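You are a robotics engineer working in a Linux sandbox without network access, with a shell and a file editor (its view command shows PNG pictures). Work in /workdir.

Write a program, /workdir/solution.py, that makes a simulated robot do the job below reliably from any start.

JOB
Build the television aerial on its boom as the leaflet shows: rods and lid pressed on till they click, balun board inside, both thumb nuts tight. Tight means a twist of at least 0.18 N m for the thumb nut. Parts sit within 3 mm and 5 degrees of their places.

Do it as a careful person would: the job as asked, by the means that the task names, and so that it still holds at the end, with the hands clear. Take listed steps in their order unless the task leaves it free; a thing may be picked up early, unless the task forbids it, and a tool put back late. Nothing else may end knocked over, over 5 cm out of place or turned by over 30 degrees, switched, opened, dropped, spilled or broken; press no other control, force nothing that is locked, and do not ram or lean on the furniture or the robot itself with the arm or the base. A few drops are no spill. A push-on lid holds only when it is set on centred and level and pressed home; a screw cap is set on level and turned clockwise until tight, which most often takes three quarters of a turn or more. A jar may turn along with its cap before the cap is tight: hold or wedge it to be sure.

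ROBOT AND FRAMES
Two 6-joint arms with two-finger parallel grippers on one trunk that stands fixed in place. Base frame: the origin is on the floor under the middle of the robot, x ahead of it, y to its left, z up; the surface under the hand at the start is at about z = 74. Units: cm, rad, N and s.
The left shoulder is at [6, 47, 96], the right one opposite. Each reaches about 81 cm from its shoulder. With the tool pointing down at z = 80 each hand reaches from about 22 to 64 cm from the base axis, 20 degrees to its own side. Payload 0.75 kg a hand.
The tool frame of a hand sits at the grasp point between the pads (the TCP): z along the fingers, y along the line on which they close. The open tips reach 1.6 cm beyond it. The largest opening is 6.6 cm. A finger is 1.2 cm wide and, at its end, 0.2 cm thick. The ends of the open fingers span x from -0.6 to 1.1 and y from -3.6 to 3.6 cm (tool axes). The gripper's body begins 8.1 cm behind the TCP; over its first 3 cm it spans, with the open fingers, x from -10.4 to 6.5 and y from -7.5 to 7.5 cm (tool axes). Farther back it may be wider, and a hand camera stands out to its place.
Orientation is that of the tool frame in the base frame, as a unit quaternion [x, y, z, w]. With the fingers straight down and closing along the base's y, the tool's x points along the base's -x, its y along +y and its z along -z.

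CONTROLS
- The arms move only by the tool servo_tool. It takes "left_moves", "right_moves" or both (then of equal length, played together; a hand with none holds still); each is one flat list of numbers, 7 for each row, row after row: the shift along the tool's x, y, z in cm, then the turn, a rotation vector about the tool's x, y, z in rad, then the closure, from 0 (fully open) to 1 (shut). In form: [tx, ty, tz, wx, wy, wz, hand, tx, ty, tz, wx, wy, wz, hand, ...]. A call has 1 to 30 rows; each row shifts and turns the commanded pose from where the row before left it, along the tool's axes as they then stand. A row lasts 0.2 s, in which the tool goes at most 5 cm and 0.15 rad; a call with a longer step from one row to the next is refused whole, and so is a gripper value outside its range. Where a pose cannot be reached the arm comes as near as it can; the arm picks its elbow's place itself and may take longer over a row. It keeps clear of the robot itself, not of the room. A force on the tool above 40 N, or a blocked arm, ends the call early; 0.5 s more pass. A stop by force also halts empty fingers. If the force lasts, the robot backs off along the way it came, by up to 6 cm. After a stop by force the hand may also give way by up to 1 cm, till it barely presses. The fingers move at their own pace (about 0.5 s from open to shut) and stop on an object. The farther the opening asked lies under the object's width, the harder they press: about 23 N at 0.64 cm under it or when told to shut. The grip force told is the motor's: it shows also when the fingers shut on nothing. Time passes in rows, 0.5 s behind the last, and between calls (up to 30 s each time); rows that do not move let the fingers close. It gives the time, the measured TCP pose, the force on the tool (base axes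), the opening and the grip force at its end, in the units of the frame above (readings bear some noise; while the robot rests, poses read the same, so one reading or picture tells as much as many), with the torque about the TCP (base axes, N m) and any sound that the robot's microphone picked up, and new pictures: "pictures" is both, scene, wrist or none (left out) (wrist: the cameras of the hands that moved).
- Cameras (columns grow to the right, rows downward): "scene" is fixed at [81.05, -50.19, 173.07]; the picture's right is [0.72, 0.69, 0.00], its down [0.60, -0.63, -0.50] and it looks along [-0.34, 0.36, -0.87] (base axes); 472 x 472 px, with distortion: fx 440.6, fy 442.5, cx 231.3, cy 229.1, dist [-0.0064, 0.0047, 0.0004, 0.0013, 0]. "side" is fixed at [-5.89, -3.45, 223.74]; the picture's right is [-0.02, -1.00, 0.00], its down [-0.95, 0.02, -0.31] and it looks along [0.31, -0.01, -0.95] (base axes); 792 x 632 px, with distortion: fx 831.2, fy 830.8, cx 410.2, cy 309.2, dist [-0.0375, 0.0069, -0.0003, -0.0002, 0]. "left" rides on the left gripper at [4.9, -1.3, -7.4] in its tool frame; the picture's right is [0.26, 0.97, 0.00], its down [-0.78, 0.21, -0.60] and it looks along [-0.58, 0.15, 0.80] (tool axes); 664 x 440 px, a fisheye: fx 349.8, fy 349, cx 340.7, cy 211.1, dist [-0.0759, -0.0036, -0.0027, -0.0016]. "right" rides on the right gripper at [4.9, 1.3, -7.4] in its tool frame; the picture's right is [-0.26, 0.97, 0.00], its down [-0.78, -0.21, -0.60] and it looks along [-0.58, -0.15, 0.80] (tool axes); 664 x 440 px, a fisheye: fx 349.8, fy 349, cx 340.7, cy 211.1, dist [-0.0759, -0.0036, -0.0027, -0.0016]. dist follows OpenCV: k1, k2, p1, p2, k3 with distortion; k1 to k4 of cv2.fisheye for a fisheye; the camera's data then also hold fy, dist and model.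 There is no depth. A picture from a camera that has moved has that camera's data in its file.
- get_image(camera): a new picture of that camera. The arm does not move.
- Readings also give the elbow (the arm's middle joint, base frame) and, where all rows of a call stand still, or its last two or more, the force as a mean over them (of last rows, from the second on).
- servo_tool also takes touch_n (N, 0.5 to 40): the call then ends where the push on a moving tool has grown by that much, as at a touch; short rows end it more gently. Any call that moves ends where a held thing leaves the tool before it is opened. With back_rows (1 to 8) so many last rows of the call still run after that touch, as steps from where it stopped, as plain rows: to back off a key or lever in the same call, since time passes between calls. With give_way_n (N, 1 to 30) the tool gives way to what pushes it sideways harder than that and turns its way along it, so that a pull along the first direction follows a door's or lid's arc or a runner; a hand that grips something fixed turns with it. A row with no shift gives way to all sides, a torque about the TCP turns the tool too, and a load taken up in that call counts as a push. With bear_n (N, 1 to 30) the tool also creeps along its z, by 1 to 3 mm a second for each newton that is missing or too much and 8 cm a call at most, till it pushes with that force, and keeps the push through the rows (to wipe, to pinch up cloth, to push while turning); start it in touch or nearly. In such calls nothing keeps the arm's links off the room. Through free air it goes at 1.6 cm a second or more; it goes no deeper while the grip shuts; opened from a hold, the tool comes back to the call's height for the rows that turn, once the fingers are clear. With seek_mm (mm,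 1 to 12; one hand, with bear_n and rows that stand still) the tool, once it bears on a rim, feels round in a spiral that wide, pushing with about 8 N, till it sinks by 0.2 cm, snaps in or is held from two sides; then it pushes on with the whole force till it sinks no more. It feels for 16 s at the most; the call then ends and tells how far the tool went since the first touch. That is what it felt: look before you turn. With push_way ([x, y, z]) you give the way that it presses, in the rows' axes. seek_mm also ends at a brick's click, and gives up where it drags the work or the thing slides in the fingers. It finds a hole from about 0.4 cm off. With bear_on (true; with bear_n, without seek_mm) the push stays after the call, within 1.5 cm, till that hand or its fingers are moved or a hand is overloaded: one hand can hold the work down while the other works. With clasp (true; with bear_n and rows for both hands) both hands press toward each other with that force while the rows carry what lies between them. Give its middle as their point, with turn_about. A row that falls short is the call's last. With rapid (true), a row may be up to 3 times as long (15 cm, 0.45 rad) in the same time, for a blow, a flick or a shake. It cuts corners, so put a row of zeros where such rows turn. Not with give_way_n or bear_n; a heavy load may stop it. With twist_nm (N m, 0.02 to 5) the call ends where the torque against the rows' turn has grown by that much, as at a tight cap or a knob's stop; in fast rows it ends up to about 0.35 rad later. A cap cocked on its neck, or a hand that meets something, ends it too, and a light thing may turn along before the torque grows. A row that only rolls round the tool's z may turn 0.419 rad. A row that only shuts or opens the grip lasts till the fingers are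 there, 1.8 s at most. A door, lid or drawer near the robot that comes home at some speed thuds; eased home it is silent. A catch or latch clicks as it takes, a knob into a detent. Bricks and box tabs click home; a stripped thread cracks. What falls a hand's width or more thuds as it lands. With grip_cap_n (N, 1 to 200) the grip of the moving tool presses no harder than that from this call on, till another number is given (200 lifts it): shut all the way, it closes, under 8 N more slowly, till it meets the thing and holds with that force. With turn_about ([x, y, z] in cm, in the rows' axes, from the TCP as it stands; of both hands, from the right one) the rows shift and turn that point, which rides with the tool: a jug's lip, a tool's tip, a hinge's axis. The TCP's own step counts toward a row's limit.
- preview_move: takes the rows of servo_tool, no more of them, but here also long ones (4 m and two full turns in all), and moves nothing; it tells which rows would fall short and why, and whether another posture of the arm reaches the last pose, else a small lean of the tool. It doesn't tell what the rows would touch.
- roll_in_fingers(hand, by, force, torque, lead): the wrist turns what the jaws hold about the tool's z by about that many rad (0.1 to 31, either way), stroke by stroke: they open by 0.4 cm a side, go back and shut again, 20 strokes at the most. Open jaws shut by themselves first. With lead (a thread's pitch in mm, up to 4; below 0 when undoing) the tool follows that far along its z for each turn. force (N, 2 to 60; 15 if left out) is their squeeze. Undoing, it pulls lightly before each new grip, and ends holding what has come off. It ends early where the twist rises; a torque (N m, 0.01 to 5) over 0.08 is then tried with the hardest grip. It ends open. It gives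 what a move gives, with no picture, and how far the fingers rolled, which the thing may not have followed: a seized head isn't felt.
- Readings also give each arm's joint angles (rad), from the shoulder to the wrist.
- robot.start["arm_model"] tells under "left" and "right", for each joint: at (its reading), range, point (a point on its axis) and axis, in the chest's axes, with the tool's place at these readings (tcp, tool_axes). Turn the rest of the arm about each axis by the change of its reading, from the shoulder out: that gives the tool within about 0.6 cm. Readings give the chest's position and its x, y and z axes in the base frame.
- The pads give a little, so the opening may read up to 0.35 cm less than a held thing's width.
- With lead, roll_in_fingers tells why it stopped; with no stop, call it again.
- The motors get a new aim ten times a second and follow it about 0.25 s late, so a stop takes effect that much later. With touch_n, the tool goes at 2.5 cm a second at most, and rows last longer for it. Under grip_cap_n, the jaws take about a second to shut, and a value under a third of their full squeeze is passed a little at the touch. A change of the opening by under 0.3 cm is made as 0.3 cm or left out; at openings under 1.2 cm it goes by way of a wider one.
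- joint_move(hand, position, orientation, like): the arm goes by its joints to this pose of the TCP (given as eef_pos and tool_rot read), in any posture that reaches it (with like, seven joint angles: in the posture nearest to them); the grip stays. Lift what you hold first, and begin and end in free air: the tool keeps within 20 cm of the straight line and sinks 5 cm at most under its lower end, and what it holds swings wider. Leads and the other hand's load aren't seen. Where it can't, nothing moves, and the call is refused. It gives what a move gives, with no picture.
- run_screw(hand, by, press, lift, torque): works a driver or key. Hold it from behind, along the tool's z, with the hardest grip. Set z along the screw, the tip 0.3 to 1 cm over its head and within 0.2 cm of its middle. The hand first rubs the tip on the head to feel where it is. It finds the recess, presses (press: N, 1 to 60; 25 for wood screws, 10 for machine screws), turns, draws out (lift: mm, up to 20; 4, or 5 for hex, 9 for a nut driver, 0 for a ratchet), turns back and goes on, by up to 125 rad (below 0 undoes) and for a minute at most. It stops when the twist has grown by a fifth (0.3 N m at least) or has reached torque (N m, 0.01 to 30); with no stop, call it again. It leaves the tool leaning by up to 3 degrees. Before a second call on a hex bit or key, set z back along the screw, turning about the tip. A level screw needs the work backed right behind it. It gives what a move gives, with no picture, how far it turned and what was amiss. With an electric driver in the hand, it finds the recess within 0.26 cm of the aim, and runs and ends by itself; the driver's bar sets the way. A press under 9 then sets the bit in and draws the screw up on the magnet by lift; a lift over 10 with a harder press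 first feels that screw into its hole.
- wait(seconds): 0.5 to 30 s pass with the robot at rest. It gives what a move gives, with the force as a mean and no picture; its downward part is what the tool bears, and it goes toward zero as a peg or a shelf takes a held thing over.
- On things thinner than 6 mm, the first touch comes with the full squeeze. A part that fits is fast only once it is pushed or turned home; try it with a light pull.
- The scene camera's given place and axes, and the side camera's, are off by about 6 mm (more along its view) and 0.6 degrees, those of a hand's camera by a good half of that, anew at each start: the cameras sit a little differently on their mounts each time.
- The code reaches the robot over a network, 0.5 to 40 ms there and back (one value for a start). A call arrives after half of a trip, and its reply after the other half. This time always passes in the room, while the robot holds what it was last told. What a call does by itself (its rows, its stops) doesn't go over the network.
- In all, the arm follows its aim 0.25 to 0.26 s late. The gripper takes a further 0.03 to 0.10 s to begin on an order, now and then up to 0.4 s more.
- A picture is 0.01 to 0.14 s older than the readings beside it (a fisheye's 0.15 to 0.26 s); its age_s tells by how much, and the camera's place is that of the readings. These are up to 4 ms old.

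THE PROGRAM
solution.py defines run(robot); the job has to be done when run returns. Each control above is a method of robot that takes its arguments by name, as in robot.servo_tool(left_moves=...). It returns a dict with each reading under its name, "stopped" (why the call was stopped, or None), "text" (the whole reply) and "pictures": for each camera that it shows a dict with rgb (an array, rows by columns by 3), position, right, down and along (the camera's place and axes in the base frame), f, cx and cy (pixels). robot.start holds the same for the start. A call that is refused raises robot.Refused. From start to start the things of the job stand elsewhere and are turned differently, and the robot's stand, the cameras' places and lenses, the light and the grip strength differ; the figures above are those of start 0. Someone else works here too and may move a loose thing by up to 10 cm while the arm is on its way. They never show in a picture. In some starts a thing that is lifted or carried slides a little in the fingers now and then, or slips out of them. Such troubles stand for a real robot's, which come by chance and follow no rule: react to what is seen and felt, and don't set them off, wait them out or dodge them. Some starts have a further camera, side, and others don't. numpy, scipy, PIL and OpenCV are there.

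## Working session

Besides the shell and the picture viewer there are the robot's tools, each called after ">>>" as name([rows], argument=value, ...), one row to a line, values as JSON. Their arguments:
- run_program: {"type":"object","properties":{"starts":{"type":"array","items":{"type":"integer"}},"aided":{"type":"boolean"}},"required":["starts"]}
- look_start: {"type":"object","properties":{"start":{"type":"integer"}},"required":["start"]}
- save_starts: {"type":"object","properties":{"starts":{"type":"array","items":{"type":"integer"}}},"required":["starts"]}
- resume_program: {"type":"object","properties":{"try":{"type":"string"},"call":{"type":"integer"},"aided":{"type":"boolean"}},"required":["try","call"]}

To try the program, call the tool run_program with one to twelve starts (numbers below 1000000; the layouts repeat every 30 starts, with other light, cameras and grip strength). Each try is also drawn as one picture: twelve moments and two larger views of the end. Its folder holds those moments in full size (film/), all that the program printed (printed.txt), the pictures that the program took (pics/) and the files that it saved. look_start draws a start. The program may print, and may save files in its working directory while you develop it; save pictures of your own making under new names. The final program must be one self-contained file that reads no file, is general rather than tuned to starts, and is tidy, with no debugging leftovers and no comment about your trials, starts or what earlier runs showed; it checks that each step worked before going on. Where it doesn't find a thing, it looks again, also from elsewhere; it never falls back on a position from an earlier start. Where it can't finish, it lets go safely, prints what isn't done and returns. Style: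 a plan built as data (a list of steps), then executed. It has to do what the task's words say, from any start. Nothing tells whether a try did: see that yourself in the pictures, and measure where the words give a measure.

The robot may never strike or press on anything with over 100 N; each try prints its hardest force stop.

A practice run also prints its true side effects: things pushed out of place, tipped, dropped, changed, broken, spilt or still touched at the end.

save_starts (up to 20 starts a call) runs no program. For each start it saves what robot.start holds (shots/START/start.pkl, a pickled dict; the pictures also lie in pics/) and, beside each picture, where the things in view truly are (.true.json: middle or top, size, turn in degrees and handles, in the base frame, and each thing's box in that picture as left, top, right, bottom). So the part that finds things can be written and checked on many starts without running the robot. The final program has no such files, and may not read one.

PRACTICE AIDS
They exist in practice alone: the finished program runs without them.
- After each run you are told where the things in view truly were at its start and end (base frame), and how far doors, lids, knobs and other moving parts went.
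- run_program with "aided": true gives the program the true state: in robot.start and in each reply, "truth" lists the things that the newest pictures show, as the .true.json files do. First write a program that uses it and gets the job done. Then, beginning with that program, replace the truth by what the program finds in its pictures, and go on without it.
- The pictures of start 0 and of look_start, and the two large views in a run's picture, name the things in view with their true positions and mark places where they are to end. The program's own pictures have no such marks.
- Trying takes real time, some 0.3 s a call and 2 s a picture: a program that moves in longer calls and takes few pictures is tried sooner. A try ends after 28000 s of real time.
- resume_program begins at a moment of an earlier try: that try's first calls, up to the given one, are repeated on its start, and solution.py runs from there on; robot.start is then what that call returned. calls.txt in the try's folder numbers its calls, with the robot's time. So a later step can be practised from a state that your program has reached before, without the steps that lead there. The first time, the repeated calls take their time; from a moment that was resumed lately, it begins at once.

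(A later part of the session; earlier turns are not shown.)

```bash
cd /workdir && cat src/a_geom.py src/b_shape.py src/c_things.py
```

```text
import functools
import itertools
from collections import Counter, namedtuple

import cv2
import numpy as np
from scipy.sparse import csr_matrix
from scipy.sparse.csgraph import dijkstra
from scipy.spatial import ConvexHull
from scipy.spatial.transform import Rotation

# ------------------------------------------------------------------ geometry
# Units are cm, rad and N. A pose is a 4 x 4 matrix; most helpers also take stacks of them.

X, Y, Z = np.eye(3)
DEG = np.pi / 180


def unit(v):
    v = np.asarray(v, float)
    return v / np.maximum(np.linalg.norm(v, axis=-1, keepdims=True), 1e-12)


def norm(v):
    return np.linalg.norm(v, axis=-1)


def ramp(x, a, b):
    """Goes from 0 at a to 1 at b."""
    return np.clip((x - a) / (b - a), 0, 1)


def rot(w):
    w = np.asarray(w, float)
    return Rotation.from_rotvec(w.reshape(-1, 3)).as_matrix().reshape(w.shape + (3,))


def rotvec(R):
    return Rotation.from_matrix(R.reshape(-1, 3, 3)).as_rotvec().reshape(R.shape[:-1])


def pose(p=(0, 0, 0), R=np.eye(3)):
    T = np.zeros(np.broadcast_shapes(np.shape(p)[:-1], np.shape(R)[:-2]) + (4, 4))
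    T[..., :3, 3], T[..., :3, :3], T[..., 3, 3] = p, R, 1
    return T


def turn(axis, angle):
    return pose(R=rot(np.multiply.outer(angle, axis)))


def frame(p, y, z):
    """The pose at p with this z axis, and its y axis as near to y as can be."""
    z = unit(z)
    x = unit(np.cross(y, z))
    return pose(p, np.column_stack([x, np.cross(z, x), z]))


def inv(T):
    back = np.swapaxes(T[..., :3, :3], -1, -2)
    return pose(-(back @ T[..., :3, 3:])[..., 0], back)


def carry(T, points):
    """The points, given in the frame T, in the frame that T is given in."""
    points = np.asarray(points, float)
    moved = np.atleast_2d(points) @ np.swapaxes(T[..., :3, :3], -1, -2) + T[..., None, :3, 3]
    return moved[..., 0, :] if points.ndim == 1 else moved


def shifted(T, d):
    return pose(T[..., :3, 3] + d, T[..., :3, :3])


def raised(T, height):
    return shifted(T, np.multiply.outer(height, Z))


def exp6(d):
    return pose(d[..., :3], rot(d[..., 3:]))


def log6(T):
    return np.concatenate([T[..., :3, 3], rotvec(T[..., :3, :3])], axis=-1)


def gap(A, B):
    """Distance and angle between two poses."""
    d = log6(inv(A) @ B)
    return norm(d[..., :3]), norm(d[..., 3:])


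def blend(A, B, t):
    return A @ exp6(np.multiply.outer(t, log6(inv(A) @ B)))


def angle(a, b):
    return np.arccos(np.clip((unit(a) * unit(b)).sum(-1), -1, 1))


def adjoint(T):
    """Takes a small motion in T's frame to the frame that T is given in."""
    A = np.zeros((6, 6))
    A[:3, :3] = A[3:, 3:] = T[:3, :3]
    A[:3, 3:] = np.cross(T[:3, 3], T[:3, :3].T).T
    return A


def spread(cm, degrees):
    """A pose's covariance, from its doubt along and about its own axes."""
    return np.diag(np.r_[np.ones(3) * cm, np.ones(3) * degrees * DEG] ** 2)

# -------------------------------------------------------------------- shapes

COLOURS = ['blue', 'unblue', 'orange', 'red', 'yellow', 'green', 'metal', 'black', 'grey', 'hole', 'tin']
Piece = namedtuple('Piece', 'corners colour step hole')


def solid(corners, colour, step=0.25, hole=False):
    return Piece(np.array(corners, float), colour, step, hole)


def box(x, y, z, colour, step=0.25):
    """Each side is a pair of limits, or a length centred on zero."""
    sides = [s if np.ndim(s) else (-s / 2, s / 2) for s in (x, y, z)]
    return solid(list(itertools.product(*sides)), colour, step)


def cylinder(a, b, radius, colour, step=0.4, sides=16, hole=False):
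    axis = unit(np.subtract(b, a))
    T = frame(a, X if abs(axis[0]) < 0.9 else Y, axis)
    t = np.arange(sides) * 2 * np.pi / sides
    ring = radius * (np.outer(np.cos(t), T[:3, 0]) + np.outer(np.sin(t), T[:3, 1]))
    return solid(np.vstack([ring + a, ring + b]), colour, step, hole)


def bore(centre, radius, out=Z):
    """The mouth of a round hole, drawn as a dark disc on its face."""
    return cylinder(np.add(centre, -0.05 * out), np.add(centre, 0.01 * out), radius, 'hole', hole=True)


class Solid:
    """A union of convex pieces."""

    def __init__(self, pieces):
        self.pieces, self.hulls = pieces, [ConvexHull(piece.corners) for piece in pieces]
        planes = [h.equations[np.unique(h.equations.round(3) + 0.0, axis=0, return_index=True)[1]] for h in self.hulls]
        self.planes, self.first = np.vstack(planes), np.cumsum([0] + [len(p) for p in planes[:-1]])
        self.corners = np.vstack([p.corners for p in pieces])
        self.low, self.high = self.corners.min(0), self.corners.max(0)
        self.centre = (self.low + self.high) / 2
        self.radius = norm(self.corners - self.centre).max()

    def cloud(self):
        """The corners, and points along the edges between them."""
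        ends = np.vstack([p.corners[np.roll(h.simplices, k, 1)[:, :2]] for p, h in zip(self.pieces, self.hulls) for k in range(3)])
        points = np.vstack([self.corners, np.linspace(ends[:, 0], ends[:, 1], 9).reshape(-1, 3)])
        return points[np.unique((points / 1.2).round(), axis=0, return_index=True)[1]]

    def depths(self, points):
        """How far each point lies outside each piece (negative inside)."""
        return np.maximum.reduceat(points @ self.planes[:, :3].T + self.planes[:, 3], self.first, axis=1)

    def clearance(self, points, most=1.5):
        near = points[(np.abs(points - self.centre) < self.high - self.centre + most).all(1)]
        return self.depths(near).min(initial=most)

    def hides(self, eye, points, grow=0.0):
        """Which of the lines from the eye to the points pass through the solid."""
        start = self.planes[:, :3] @ eye + self.planes[:, 3] - grow
        slope = (points - eye) @ self.planes[:, :3].T
        slope[np.abs(slope) < 1e-9] = 1e-9
        t = -start / slope
        enter = np.maximum.reduceat(np.where(slope < 0, t, 0.0), self.first, axis=1)
        leave = np.minimum.reduceat(np.where(slope > 0, t, 1.0), self.first, axis=1)
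        return (np.maximum(enter, 0) < np.minimum(leave, 1)).any(1)


class Shape(Solid):
    """A solid with coloured points sampled on its edges and faces."""

    def __init__(self, pieces):
        super().__init__(pieces)
        edges, faces = [], []
        for k, (hull, piece) in enumerate(zip(self.hulls, pieces)):
            edges += self.edge_samples(hull, piece, k)
            faces += self.face_samples(hull, piece, k)
        self.colours = np.array([COLOURS.index(p.colour) for p in pieces])
        edges, faces = np.array(edges), np.array(faces)
        p, n1, n2, own = edges[:, :3], edges[:, 6:9], edges[:, 9:12], edges[:, 12].astype(int)
        disc = np.array([piece.hole for piece in pieces])[own]
        seam = (self.depths(p + 0.04 * n1 - 0.02 * n2).min(1) < 0) | (self.depths(p + 0.04 * n2 - 0.02 * n1).min(1) < 0)
        edges = edges[np.where(disc, self.depths(p).min(1) > -0.01, ~seam)]
        faces = faces[self.depths(faces[:, :3] + 0.03 * faces[:, 3:6]).min(1) > 0]
        self.edge, self.tangent, self.side1, self.side2 = np.split(edges[:, :12], 4, axis=1)
        self.edge_colour = self.colours[edges[:, 12].astype(int)]
        self.spacing = edges[:, 13]
        self.sharp = (self.side1 * self.side2).sum(1) < 0.5
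        self.face, self.normal = faces[:, :3], faces[:, 3:6]
        self.face_colour, self.area = self.colours[faces[:, 6].astype(int)], faces[:, 7]
        self.middle = self.area @ self.face / self.area.sum()
        points = np.vstack([self.corners, self.edge, self.face])
        self.cloud = points[np.unique((points / 0.4).round(), axis=0, return_index=True)[1]]

    @staticmethod
    def edge_samples(hull, piece, k):
        rows = []
        for f, (corners, neighbours) in enumerate(zip(hull.simplices, hull.neighbors)):
            for i, g in enumerate(neighbours):
                n1, n2 = hull.equations[[f, g], :3]
                if g > f and n1 @ n2 < 0.9999:
                    a, b = piece.corners[np.delete(corners, i)]
                    n = max(1, round(norm(b - a) / piece.step))
                    rows += [np.r_[a + (b - a) * (j + 0.5) / n, unit(b - a), n1, n2, k, norm(b - a) / n]
                             for j in range(n)]
        return rows

    @staticmethod
    def face_samples(hull, piece, k):
        a, b, c = piece.corners[hull.simplices].transpose(1, 0, 2)
        area = np.cumsum(np.linalg.norm(np.cross(b - a, c - a), axis=1) / 2)
        i = np.arange(max(2, int(area[-1] / (1.5 * piece.step) ** 2))) + 0.5
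        t = np.searchsorted(area, i / len(i) * area[-1])
        u, v = np.sqrt(i * 0.7549 % 1)[:, None], (i * 0.5698 % 1)[:, None]
        p = a[t] + u * (b[t] - a[t]) + u * v * (c[t] - b[t])
        return list(np.column_stack([p, hull.equations[t, :3], np.tile([k, area[-1] / len(t)], (len(t), 1))]))

    def outline(self, eye):
        """The edge points in sight from the eye, and which of them lie on a piece's rim."""
        look = eye - self.edge
        f1, f2 = (look * self.side1).sum(1) > 0, (look * self.side2).sum(1) > 0
        index = np.flatnonzero((f1 != f2) | (f1 & f2 & self.sharp))
        index = index[~self.hides(eye, self.edge[index] + 0.03 * unit(look[index]), -0.004)]
        return index, (f1 != f2)[index]



# -------------------------------------------------------------------- things
# Each part is drawn as it stands on the boom: x along the boom, z up, its lowest point at z = 0.

BOARD_TOP, BOARD_SIZE, BOARD_THICK = 74.8, np.array([90.0, 34.0]), 0.8
BOOM_TOP, FOOT = 8.7, ((-20, 17), (-4, 4), (0, 0.95))
HOLES = -25.55 + 4.6 * np.arange(8)
STUDS = (17.0, 25.7)
OPENING = 6.6
LEAFLET_WIDTH, LEAFLET_SLOPE = 42.3, np.array([0, 15.0, 26.0])


def sides(a, b):
    """The limits from a to b, and their mirror image."""
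    return [(a, b), (-b, -a)]


def board_shape():
    return Shape([box(*BOARD_SIZE, (-BOARD_THICK, 0), 'blue', 1.5)])


def border_shape():
    """Bands on either side of the board's edge, by which it is first found in a picture."""
    (x, y), z = BOARD_SIZE / 2, (-0.1, 0)
    return Shape([strip for a, b, colour in ((-2.5, 0, 'blue'), (0, 2.5, 'unblue')) for strip in
                  [box(2 * x, s, z, colour, 1.2) for s in sides(y + a, y + b)]
                  + [box(s, 2 * y - 5, z, colour, 1.2) for s in sides(x + a, x + b)]])


def boom_shape():
    tube = (BOOM_TOP - 1.5, BOOM_TOP)
    return Shape([box(54.55, 1.5, tube, 'metal', 0.6), box(*FOOT, 'grey', 0.9)]
                 + [box(x, 1.5, tube, 'black', 0.4) for x in sides(27.275, 27.6)]
                 + [box((x - 1, x + 1), 1.45, (FOOT[2][1], tube[0]), 'black', 0.6) for x in (-13.9, 9.9)]
                 + [bore((x, 0, BOOM_TOP), 0.26) for x in HOLES]
                 + [cylinder((x, 0, BOOM_TOP), (x, 0, 10.5), 0.25, 'metal', 0.25) for x in STUDS])


def leaflet_shape():
    """The leaflet with its prop and a little room around them; the origin is the middle of its lower edge."""
    side = [-0.6 * Y, LEAFLET_SLOPE + [0, -0.3, 0.6], LEAFLET_SLOPE + Y, (LEAFLET_SLOPE[1] + 2) * Y]
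    return Shape([solid([p + s * (LEAFLET_WIDTH / 2 + 0.8) * X for p in side for s in (-1, 1)], 'grey', 1.0)])


def rod_shape(length, colour):
    leg = (1.3, 0), (1.3, 1.4), (0.8, 1.4), (0.8, 0.2), (1.0, 0)
    return Shape([box(1.8, 2.57, (1.4, 3.1), colour), cylinder((0, -length / 2, 2.3), (0, length / 2, 2.3), 0.4, 'metal'),
                  cylinder(0.9 * Z, 1.4 * Z, 0.22, colour, sides=8)]
                 + [solid([(x, s * y, z) for x in (-0.9, 0.9) for y, z in leg], colour) for s in (-1, 1)])


def nut_shape():
    return Shape([cylinder((0, 0, 1.68), (0, 0, 3.4), 1.28, 'red', 0.3, 24),
                  cylinder((0, 0, 0), (0, 0, 1.68), 0.9, 'red', 0.3, 20), bore((0, 0, 0), 0.28, -Z)])


def balun_shape():
    return Shape([box(3.5, 4.3, (0, 0.18), 'green'), box(2.0, 2.6, (0.18, 2.2), 'tin')])


def walls(outer, inner, z, colour):
    (x, y), (u, v) = outer, inner
    return [box(s, 2 * y, z, colour) for s in sides(u, x)] + [box(2 * u, s, z, colour) for s in sides(v, y)]


def lid_shape():
    return Shape([box(5.0, 5.8, (2.3, 2.6), 'yellow')] + walls((2.5, 2.9), (2.33, 2.73), (0, 2.3), 'yellow'))


def dipole_shape():
    floor, ledge, top = 1.7, 2.12, 2.8
    pieces = [box(5.0, 5.8, (1.3, floor), 'grey'), box((2.5, 5.7), 2.6, (1.3, 1.8), 'grey'), bore((4.5, 0, 1.8), 0.33)]
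    pieces += [box((-2.5, 5.7), y, (0, 1.3), 'grey') for y in sides(0.8, 1.3)]
    for outer, z in (((2.5, 2.9), (floor, ledge)), ((2.165, 2.565), (ledge, top))):
        pieces += walls(outer, (1.87, 2.285), z, 'grey')
    for s in (-1, 1):
        bend = [(1.43 * np.cos(t), s * (9.6 + 1.43 * np.sin(t)), 1.7) for t in np.linspace(0, np.pi, 6)]
        loop = [(1.43, s * 2.9, 1.7)] + bend + [(-1.43, s * 2.9, 1.7)]
        pieces += [cylinder(a, b, 0.28, 'metal', 0.5, 12) for a, b in zip(loop, loop[1:])]
    return Shape(pieces)


def reflector_shape():
    return Shape([box(1.7, 2.5, (5.3, 10.9), 'black', 0.3), box((0.85, 5.3), 2.5, (5.3, 5.92), 'black', 0.3),
                  bore((4.3, 0, 5.92), 0.33)]
                 + [box(3.0, y, (0, 5.3), 'black', 0.3) for y in sides(0.85, 1.25)]
                 + [cylinder((0, s * 1.25, z), (0, s * 12, z), 0.4, 'metal', 0.6)
                    for s in (-1, 1) for z in (0.95, 3.0, 7.0, 9.7)])


def finger_blades(width):
    tip = [(x, y, 1.6) for x in (-0.14, 0.86) for y in (0.015, 0.17)]
    root = [(x, y, -4.0) for x, y in ((-2.05, 0.52), (1.92, 0.6), (1.98, 2.58), (-2.05, 2.0))]
    return [solid((np.array(tip + root) + width / 2 * Y) * [1, s, 1], 'grey', 0.3) for s in (-1, 1)]


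def finger_roots(width):
    side = (-2.1, -3.8), (1.95, -3.75), (2.5, -4.3), (2.85, -5.0), (2.85, -5.8), (2.2, -6.6), (2.0, -8.2), (-2.9, -8.2), (-2.9, -6)
    corners = np.array([(x, y + width / 2, z) for x, z in side for y in (0.55, 2.95)])
    return [solid(corners * [1, s, 1], 'grey', 1.0) for s in (-1, 1)]


@functools.cache
def hand_solid(width):
    """The fingers, the rail, the bracket on one side of it, the camera on the other, and the wrist."""
    bracket = (-9.8, -9.3), (-12.1, -12.5), (-8.1, -14.7), (-3.5, -14), (-3.5, -9.3)
    camera = (6.5, 1.3, -8.1), (5.6, 2.6, -7.1), (2, 2.6, -7.1), (2, 2.8, -10.8), (6.5, 2.8, -10.8)
    return Solid(finger_blades(width) + finger_roots(width)
                 + [box((-2.7, 2.4), 15.2, (-10.6, -7.8), 'grey'), cylinder(-9 * Z, -23 * Z, 4.4, 'grey', sides=8),
                    solid([(x, y, z) for x, z in bracket for y in (-2.5, 2.5)], 'grey'),
                    solid([(x, s * y, z) for x, y, z in camera for s in (-1, 1)], 'grey')])


# A pinch: the point between the fingers, their closing line, the width there, how far the tips reach past the point,
# a penalty, the most lean at which the part may be fitted from this hold (None: only carried), and the tips' middle.
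# A grasp: the tool's pose in the part's frame; where the fingers come askew, they turn the part by skew as they shut.
FINGERTIP, MAKESHIFT = np.array([0.36, 0, 1.6]), 3
Pinch = namedtuple('Pinch', 'point line width past penalty lean tip', defaults=[None, FINGERTIP])
Grasp = namedtuple('Grasp', 'T width opening penalty lean skew', defaults=[0])


class Kind:
    """A sort of part: its shape, how often it looks the same in a turn, the heights over its seat at which it may catch
    on the way down, which way is down as it commonly lies and as it may lie after a fall, and how it can be held."""

    def __init__(self, name, shape, folds, gates, downs, odd_downs, pinches):
        self.name, self.shape, self.folds, self.gates, self.pinches = name, shape, folds, gates, pinches
        self.rests, self.common = [self.resting(unit(down)) for down in downs + odd_downs], len(downs)

    def resting(self, down):
        T = turn(unit(np.cross(down, -Z) + 1e-9 * Y), angle(down, -Z))
        x, y, _ = carry(T, self.shape.middle)
        return shifted(T, [-x, -y, -carry(T, self.shape.corners)[:, 2].min()])

    def attitudes(self, rest, step):
        """The rest at all headings that look different, so many degrees apart."""
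        return turn(Z, np.arange(0, 360 / (self.folds if abs(rest[2, 2]) > 0.99 else 1), step) * DEG) @ rest

    def twin(self, T, like):
        """Of the poses in which the part looks as at T, the one that is turned least from like."""
        twins = T @ turn(Z, np.arange(0, 360, 1 if self.folds > 2 else 360 / self.folds) * DEG)
        return twins[gap(like, twins)[1].argmin()]

    def cores(self):
        """For each rest, points just under the faces that show from above, as many of each colour, and their colours."""
        shape, cores = self.shape, []
        for T in self.rests:
            up = T[2, :3]
            shown = shape.area * np.maximum(shape.normal @ up + 0.4, 0) * (shape.face_colour != COLOURS.index('hole'))
            shown *= ~shape.hides(shape.centre + 200 * up, shape.face + 0.1 * shape.normal)
            area = np.cumsum(shown / (np.bincount(shape.face_colour, shown)[shape.face_colour] + 0.5))
            i = np.searchsorted(area, (np.arange(60) + 0.5) / 60 * area[-1])
            cores.append((shape.face[i] - 0.1 * shape.normal[i], shape.face_colour[i]))
        return cores

    def grasps(self):
        """The tool's poses in the part's frame, from all round each pinch, that leave the rest of the part free."""
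        found = {}
        for point, line, width, past, penalty, lean, tip in self.pinches:
            opening = min(OPENING, round(width + (1.4 if width > 1 else 0.9), 1))
            base = frame(point, line, Z if abs(line[1]) > 0.9 else Y)
            for T in base @ turn(Y, np.arange(0, 360, 10) * DEG):
                for T in T @ turn(Z, [0, np.pi]) @ pose(past * Z - tip):
                    points = carry(inv(T), self.shape.cloud)
                    proud = points[np.abs(points[:, 1]) > width / 2 + 0.05]
                    if min(hand_solid(opening).clearance(points), hand_solid(width).clearance(proud)) > 0.19:
                        for twin in turn(Z, np.arange(self.folds) * 2 * np.pi / self.folds) @ T:
                            found.setdefault(tuple(twin.round(3).ravel()), Grasp(twin, width, opening, penalty, lean))
        return list(found.values())


def rod_kind(name, length, colour):
    return Kind(name, rod_shape(length, colour), 2, [1.3, 0.68], [-Z, X, Z], [],
                [Pinch((0, 0, 2.35), X, 1.8, 0.5, 0, 42), Pinch((0, 0, 1.1), Y, 2.6, 0.35, 0),
                 Pinch((0, 0, 1.1), Y, 2.6, 0.15, 1), Pinch((0.55, 0, 0.9), Y, 2.6, 0.3, 1)]
                + [Pinch((0, y, 2.3), rot(roll * DEG * Y) @ X, 0.8, past, y + abs(np.sin(2 * roll * DEG)) + 8 * (0.45 - past))
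                   for y in (3.0, 4.5, length / 2 - 1.1) for roll in range(0, 180, 15) for past in (0.45, 0.28)])


SHORT_ROD, LONG_ROD = rod_kind('short rod', 12.5, 'orange'), rod_kind('long rod', 14.8, 'black')
NUT = Kind('thumb nut', nut_shape(), 12, [1.2], [-Z, X, Z], [],
           [Pinch((0, 0, 2.5), Y, 2.56, 0.7, 0, 1, 1.6 * Z), Pinch((0, 0, 2.5), Y, 2.56, 0.45, 0.2),
            Pinch((0, 0, 2.5), Y, 2.56, 0.25, 2.5), Pinch((0, 0, 1.7), Z, 3.4, 0.45, MAKESHIFT)])
LID = Kind('lid', lid_shape(), 2, [0.6], [-Z], [Z, X, Y],
           [Pinch((0, 0, 1.7), Y, 5.8, 0.6, 1, 22), Pinch((0, 0, 1.7), X, 5.0, 0.6, 0),
            Pinch((0, 0, 1.3), Y, 5.8, 0.4, 2.5), Pinch((0, 0, 1.3), X, 5.0, 0.4, 1.5)]
           + [Pinch((x, y, 1.3), Z, 2.6, 0.7, MAKESHIFT) for x, y in ((2.35, 0), (0, 2.75))])
BALUN = Kind('balun board', balun_shape(), 2, [0.95], [-Z, Z, (2.02, 0, 0.75), (0, 2.02, 0.85)], [],
             [Pinch((0, 0, 1.55), X, 2.0, 0.4, 0, 22), Pinch((0, 0, 1.55), Y, 2.6, 0.4, 0, 22),
              Pinch((0, 0, 0.1), X, 3.5, 0.5, 2), Pinch((0, 0, 0.1), Y, 4.3, 0.5, 2), Pinch((0, 0, 1.1), Z, 2.2, 0.2, MAKESHIFT)])
DIPOLE = Kind('dipole', dipole_shape(), 1, [1.7], [-Z], [Z, -X],
              [Pinch((4.2, 0, 1.1), Y, 2.6, 0.5, 0, 32)] + [Pinch((0, y, 1.7), X, 5.0, 0.3, 1.5) for y in (-2.35, 2.35)]
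              + [Pinch((0, y, 1.7), X, 3.42, 0.45, 2 + abs(y) / 2) for y in (-8.5, -5.5, 5.5, 8.5)])
REFLECTOR = Kind('reflector', reflector_shape(), 1, [5.3, 1.8], [-Z], [(-5.6, 0, 0.65), (5.3, 0, -3.8), (4.98, 0, 4.45)],
                 [Pinch((0, 0, 9.9), X, 1.7, 0.7, 0, 22), Pinch((0, 0, 8.35), Y, 2.5, 0.3, 2), Pinch((0, 0, 4.6), Y, 2.5, 0.3, 2)]
                 + [Pinch((0, y, z), Z, width, 0.45, 2 + abs(y) / 3) for y in (-7, -3, 3, 7) for z, width in ((1.975, 2.85), (8.35, 3.5))])
KINDS = [REFLECTOR, DIPOLE, LID, BALUN, NUT, SHORT_ROD, LONG_ROD]
BOARD, BORDER, BOOM, LEAFLET = board_shape(), border_shape(), boom_shape(), leaflet_shape()
ROBOT_BODY = Solid([box((-40, 17.5), 160, (60, 83.3), 'grey')] + [box((-8, 20), y, (83, 89), 'grey') for y in sides(37, 57)])
```

```bash
cd /workdir && cat src/d_view.py src/e_fit.py
```

```text
# ------------------------------------------------------------------ pictures


def sample(image, uv):
    """The image's values at these (fractional) pixels."""
    flat = np.asarray(uv, np.float32).reshape(-1, 2)
    padded = np.zeros((-(-max(len(flat), 1) // 256) * 256, 2), np.float32)
    padded[:len(flat)] = flat
    values = cv2.remap(image, padded.reshape(-1, 256, 2), None, cv2.INTER_LINEAR, borderMode=cv2.BORDER_REPLICATE)
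    return values.reshape(len(padded), -1)[:len(flat)].reshape(np.shape(uv)[:-1] + image.shape[2:])


def camera_pose(picture):
    return frame(picture['position'], picture['down'], picture['along'])


def colour_maps(rgb):
    """How well each pixel suits each of the colours, from 0 to 1: for sure, and if it is washed out or tinted."""
    hsv = cv2.cvtColor(cv2.GaussianBlur(rgb, (0, 0), 0.7).astype(np.float32) / 255, cv2.COLOR_RGB2HSV)
    h, s, v = hsv.transpose(2, 0, 1)

    def hue(middle, full, none):
        return ramp(np.abs((h - middle + 180) % 360 - 180), none, full)

    blue = hue(213, 15, 30) * ramp(s, 0.13, 0.26)
    table = hue(40, 12, 22) * ramp(s, 0.06, 0.14) * ramp(s, 0.55, 0.45)
    dull = ramp(s, 0.32, 0.2) * (1 - blue)
    white = ramp(v, 0.72, 0.85) * dull * (1 - table * ramp(v, 0.97, 0.9))
    plain = np.maximum(dull * (1 - table), white)
    golden = ramp(h - 16 * ramp(v, 0.35, 0.9) - 7 * ramp(s, 0.6, 0.3), 21, 27)
    green = hue(145, 25, 45) * ramp(s, 0.1, 0.25)
    yellow = hue(50, 25, 40) * golden * ramp(s + 0.25 * ramp(h, 50, 58) * ramp(v, 0.7, 0.85), 0.42, 0.54)
    none = 0 * h
    maps = dict(blue=(blue, none), unblue=(1 - blue, none), hole=(ramp(v, 0.8, 0.5), none),
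                orange=(hue(26, 15, 20) * (1 - golden) * ramp(s + 0.2 * ramp(v, 0.9, 1), 0.38, 0.52),
                        hue(32, 16, 24) * ramp(s, 0.1, 0.18) * ramp(v, 0.7, 0.85)),
                red=(hue(0, 7, 12) * ramp(s + 0.15 * ramp(v, 0.7, 0.95), 0.35, 0.55), none),
                yellow=(yellow, np.maximum(hue(70, 26, 36) * ramp(v, 0.5, 0.65), white)),
                green=(green, none),
                metal=(plain * ramp(v, 0.1, 0.25), dull * ramp(v, 0.1, 0.25)), grey=(plain, dull),
                black=(ramp(v, 0.5, 0.3) * np.maximum(ramp(s, 0.4, 0.25), ramp(v, 0.12, 0.06)), none),
                tin=(np.maximum(np.maximum(plain, 0.7 * green), 0.5 - 0.3 * blue), dull))
    return np.array([maps[name] for name in COLOURS], np.float16).swapaxes(0, 1)


class View:
    """A picture with its lens, its camera's pose, its usable pixels and how well each pixel suits each colour."""

    def __init__(self, picture):
        self.camera = camera_pose(picture)
        self.focal = np.array([picture['f'], picture.get('fy', picture['f'])], float)
        self.centre = np.array([picture['cx'], picture['cy']], float)
        self.dist = np.array(picture.get('dist', np.zeros(5)), float)
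        self.fisheye = picture.get('model') == 'fisheye'
        self.rgb = np.asarray(picture['rgb'])
        tone = cv2.GaussianBlur(np.log(self.rgb.astype(np.float32) + 25), (0, 0), 0.6)
        self.tone = 2.0 * tone - 1.2 * tone.mean(2, keepdims=True)
        self.sure, self.washed = colour_maps(self.rgb)
        self.suits = self.sure
        self.clear = np.zeros(self.rgb.shape[:2], bool)
        self.clear[4:-4, 4:-4] = True
        if self.fisheye:
            v, u = np.indices(self.clear.shape)
            self.clear &= np.hypot(u - self.centre[0], v - self.centre[1]) < 0.92 * self.focal[0]

    def pixels(self, p):
        """Where points given in the camera's frame fall."""
        k, r = self.dist, np.hypot(p[..., 0], p[..., 1]) + 1e-9
        if self.fisheye:
            t = np.minimum(np.arctan2(r, p[..., 2]), 1.4)
            bent = t * (1 + np.polyval(np.r_[k[::-1], 0], t * t))
        else:
            t = np.minimum(r / np.maximum(p[..., 2], 1e-3), 1.5)
            bent = t * (1 + k[0] * t ** 2 + k[1] * t ** 4)
        return p[..., :2] * (bent / r)[..., None] * self.focal + self.centre

    def pixel_jacobian(self, p):
        here = self.pixels(p)
        return np.stack([(self.pixels(p + 1e-3 * axis) - here) / 1e-3 for axis in np.eye(3)], axis=-1)

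    def rays(self, uv):
        K = np.array([[self.focal[0], 0, self.centre[0]], [0, self.focal[1], self.centre[1]], [0, 0, 1]])
        undistort = cv2.fisheye.undistortPoints if self.fisheye else cv2.undistortPoints
        flat = undistort(np.asarray(uv, float).reshape(-1, 1, 2), K, self.dist)[:, 0]
        return unit(np.column_stack([flat, np.ones(len(flat))]))

    def index(self, uv):
        h, w = self.clear.shape
        return np.clip(uv[..., 1] + 0.5, 0, h - 1).astype(int), np.clip(uv[..., 0] + 0.5, 0, w - 1).astype(int)

    def usable(self, uv):
        return self.clear[self.index(uv)]

    def silhouette(self, pieces, T, margin=0):
        """The pixels that the pieces, at T in the camera's frame, cover."""
        mask = np.zeros(self.clear.shape, np.uint8)
        for piece in pieces:
            a, b = piece.corners[np.array(np.triu_indices(len(piece.corners), 1))]
            steps = int(np.clip(norm(a - b).max() / 1.5, 1, 30)) if len(piece.corners) < 20 else 0
            p = carry(T, np.linspace(a, b, steps + 1).reshape(-1, 3) if steps else piece.corners)
            p = p[p[:, 2] > 0.25 * norm(p)]
            if len(p) > 2:
                cv2.fillConvexPoly(mask, cv2.convexHull(self.pixels(p).round().astype(np.int32)), 1)
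        return cv2.dilate(mask, np.ones((2 * margin + 1,) * 2, np.uint8)) > 0

    def covered(self, things, margin=0):
        """The pixels that the things (shape, pose) cover."""
        return np.any([self.silhouette(shape.pieces, inv(self.camera) @ T, margin) for shape, T in things], axis=0)

    def contrast(self, tone, T, outline, within, step):
        """How much higher the tone is a step (pixels) inside an outline than outside it; T lies in the camera's frame."""
        uv = self.pixels(carry(T, outline))
        inward = step * unit(self.pixels(carry(T, within)) - uv)
        return (np.clip(sample(tone, uv + inward) - sample(tone, uv - inward), -0.3, 1) * self.usable(uv)).mean(-1)

    def discount(self, board):
        """Washed-out and plain colours tell much on the blue board, but nothing where the table has them too."""
        (h, w), T = self.clear.shape, inv(board) @ self.camera
        rays = self.rays(np.stack(np.meshgrid(np.arange(0, w, 4), np.arange(0, h, 4)), -1)) @ T[:3, :3].T
        hit = T[:2, 3] - rays[:, :2] * T[2, 3] / np.minimum(rays[:, 2:], -1e-3)
        off = cv2.resize((np.abs(hit) > BOARD_SIZE / 2).any(1).reshape(-(-h // 4), -1).astype(np.uint8), (w, h)) > 0
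        self.suits = np.maximum(self.sure, self.washed * np.where(off, 0.5, 0.9).astype(np.float16))
        for name, wide in (('metal', 3.2), ('black', 3.2), ('grey', 3.2), ('tin', 4.0), ('green', 5.5)):
            suits, kernel = self.suits[COLOURS.index(name)], np.ones((int(wide * self.focal[0] / T[2, 3]) | 1,) * 2, np.uint8)
            suits -= suits * off * cv2.morphologyEx(cv2.blur(suits.astype(np.float32), (5, 5)), cv2.MORPH_OPEN, kernel) / 2

    def edges_across(self, uv, normal, reach, colour, rim, most=4):
        """The likeliest edges on a short line across each point: their offsets and strengths."""
        steps = np.arange(-reach - 3, reach + 4)
        line = uv[:, None] + steps[:, None] * normal[:, None]
        side = 1.5 * (normal[:, ::-1] * [1, -1])[:, None]
        left, middle, right = (sample(self.tone, line + s * side) for s in (-1, 0, 1))
        tone = (left + middle + right) / 3
        across = np.linalg.norm(tone[:, 2:] - tone[:, :-2], axis=2)
        slant = np.linalg.norm(left - right, axis=2)[:, 1:-1]
        a, b, c = across[:, 1:-3], across[:, 2:-2], across[:, 3:-1]
        strength = ramp(b, 0.03, 0.25) ** 0.7 * ramp(slant[:, 2:-2] / (b + 1e-6), 1.2, 0.5) * ((b > a) & (b >= c))
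        offset = steps[3:-3] + np.clip(0.5 * (a - c) / np.minimum(a - 2 * b + c, -1e-6), -0.5, 0.5)
        rows, columns = self.index(line)
        suits = self.suits[colour[:, None], rows, columns]
        inside, outside = suits[:, 1:-5], suits[:, 5:-1]
        vivid = np.isin(colour, [COLOURS.index(name) for name in ('orange', 'red', 'green')])[:, None]
        strength *= (0.15 + 0.85 * inside) * np.where(rim[:, None], 1 - (0.5 + 0.25 * vivid) * outside, 0.5)
        strength *= self.clear[rows, columns][:, 3:-3]
        best = np.argsort(-strength, axis=1)[:, :most]
        return np.take_along_axis(offset, best, 1), np.take_along_axis(strength, best, 1)


# ------------------------------------------------- fitting shapes to pictures

ROUNDING = 0.03  # how far a real, rounded edge may lie from its model


class Belief:
    """A pose that pictures may correct, unless it comes without a covariance."""

    def __init__(self, T, covariance=None):
        self.T, self.prior, self.covariance = T, T, covariance
        self.info = None if covariance is None else np.linalg.inv(covariance)


Sight = namedtuple('Sight', 'view camera shape body')


def relative(sight):
    return inv(sight.camera.T) @ sight.body.T


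def colour_score(sight, most=250):
    """How many pixels that the shape would fill have its colours, less those that have not."""
    shape, view, T = sight.shape, sight.view, relative(sight)
    every = -(-len(shape.face) // most)
    p = carry(T, shape.face[::every])
    facing = np.maximum(-(p * (shape.normal[::every] @ np.swapaxes(T[..., :3, :3], -1, -2))).sum(-1), 0)
    pixels = every * shape.area[::every] * facing / norm(p) ** 3 * view.focal[0] ** 2
    rows, columns = view.index(view.pixels(p))
    gain = 2 * view.suits[shape.face_colour[::every], rows, columns].astype(np.float32) - 1
    return (pixels * gain * view.clear[rows, columns]).sum(-1)


def search(sights, belief, scales=(1, 0.6, 0.35, 0.2), count=250, most=250, worth=30, seed=0):
    """Moves the belief, within its doubt, to where the shapes' colours suit the pictures best."""
    root, random = np.linalg.cholesky(belief.covariance), np.random.default_rng(seed)
    best = np.linalg.solve(root, log6(inv(belief.prior) @ belief.T))
    for scale in scales:
        trials = np.vstack([best, best + scale * random.normal(size=(count, 6))])
        belief.T = belief.prior @ exp6(trials @ root.T)
        score = sum(colour_score(sight, most) for sight in sights) - 0.5 * worth * (trials ** 2).sum(1)
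        best = trials[score.argmax()]
    belief.T = belief.prior @ exp6(root @ best)
    return score.max()


def in_sight(sight, points, others):
    """Which points (camera frame) are in the picture and behind neither fingers nor other things."""
    clear = sight.view.usable(sight.view.pixels(points))
    for other in others:
        if other.view is sight.view and other is not sight and clear.any():
            back = inv(relative(other))
            eye, p = back[:3, 3], carry(back, points)
            along = p - eye
            t = np.clip((along @ (other.shape.centre - eye)) / (along * along).sum(1), 0, 1)
            near = clear & (np.linalg.norm(eye + t[:, None] * along - other.shape.centre, axis=1) < other.shape.radius)
            if near.any():
                clear[near] = ~other.shape.hides(eye, p[near] - 0.15 * unit(along[near]), 0.03)
    return clear


def edge_points(sight, others):
    """The shape's visible edge points: camera frame place, pixel, outward normal in the picture."""
    shape, view, T = sight.shape, sight.view, relative(sight)
    index, rim = shape.outline(inv(T)[:3, 3])
    p = carry(T, shape.edge[index])
    keep = in_sight(sight, p, others)
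    index, rim, p = index[keep], rim[keep], p[keep]
    uv, J = view.pixels(p), view.pixel_jacobian(p)
    along = np.einsum('nij,nj->ni', J, shape.tangent[index] @ T[:3, :3].T)
    out = np.einsum('nij,nj->ni', J, (shape.side1[index] + shape.side2[index]) @ T[:3, :3].T)
    normal = unit(along[:, ::-1] * [1, -1])
    normal *= np.where((normal * out).sum(1) < 0, -1, 1)[:, None]
    weight = np.clip(np.linalg.norm(along, axis=1) * shape.spacing[index] / 6, 0, 1.5)
    return index, rim, p, uv, normal, np.einsum('ni,nij->nj', normal, J), weight


def fit(sights, reaches=(8, 4, 3), covers=(), faith=0.25):
    """Moves the beliefs till the shapes' edges lie on edges of the pictures.

    Gives each sight's share of supported edge points and their number, and leaves on each belief the
    covariance that remains."""
    free = []
    for belief in [b for s in sights for b in (s.camera, s.body)]:
        if belief.info is not None and not any(belief is b for b in free):
            free.append(belief)
    slot = {id(b): slice(6 * k, 6 * k + 6) for k, b in enumerate(free)}
    size, everything = 6 * len(free), list(sights) + list(covers)
    for reach in reaches:
        points = []
        for k, sight in enumerate(sights):
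            index, rim, p, uv, normal, slope, weight = edge_points(sight, everything)
            J = np.zeros((len(p), size))
            if id(sight.camera) in slot:
                J[:, slot[id(sight.camera)]] = -np.hstack([slope, np.cross(p, slope)])
            if id(sight.body) in slot:
                local = slope @ relative(sight)[:3, :3]
                J[:, slot[id(sight.body)]] = np.hstack([local, np.cross(sight.shape.edge[index], local)])
            offset, strength = sight.view.edges_across(uv, normal, reach, sight.shape.edge_colour[index], rim)
            points.append((J, offset, strength, weight, np.full(len(p), k), ROUNDING * sight.view.focal[0] / norm(p)))
        J, offset, strength, weight, owner, slop = map(np.concatenate, zip(*points))
        prior, pull = np.zeros((size, size)), np.zeros(size)
        for b in free:
            prior[slot[id(b)], slot[id(b)]] = b.info
            pull[slot[id(b)]] = b.info @ log6(inv(b.T) @ b.prior)
        step = np.zeros(size)
        for sigma in np.hypot(np.geomspace(0.6 * reach, max(0.65, 0.15 * reach), 8)[:, None], slop):
            share = strength * np.exp(-0.5 * ((offset - (J @ step)[:, None]) / sigma[:, None]) ** 2)
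            share /= share.sum(1, keepdims=True) + 0.08
            trust = weight * faith / np.maximum(sigma, 1.0) ** 2
            H = J.T @ (J * (trust * share.sum(1))[:, None]) + prior
            step = np.linalg.solve(H, J.T @ (trust * (share * offset).sum(1)) + pull)
        for b in free:
            b.T = b.T @ exp6(step[slot[id(b)]])
    covariance = np.linalg.inv(H)
    for b in free:
        b.covariance = covariance[slot[id(b)], slot[id(b)]]
    hit = (strength * (np.abs(offset - (J @ step)[:, None]) < 1 + slop[:, None])).max(1) > 0.15
    total = np.bincount(owner, weight, len(sights))
    return np.bincount(owner, weight * hit, len(sights)) / np.maximum(total, 1e-6), total
```

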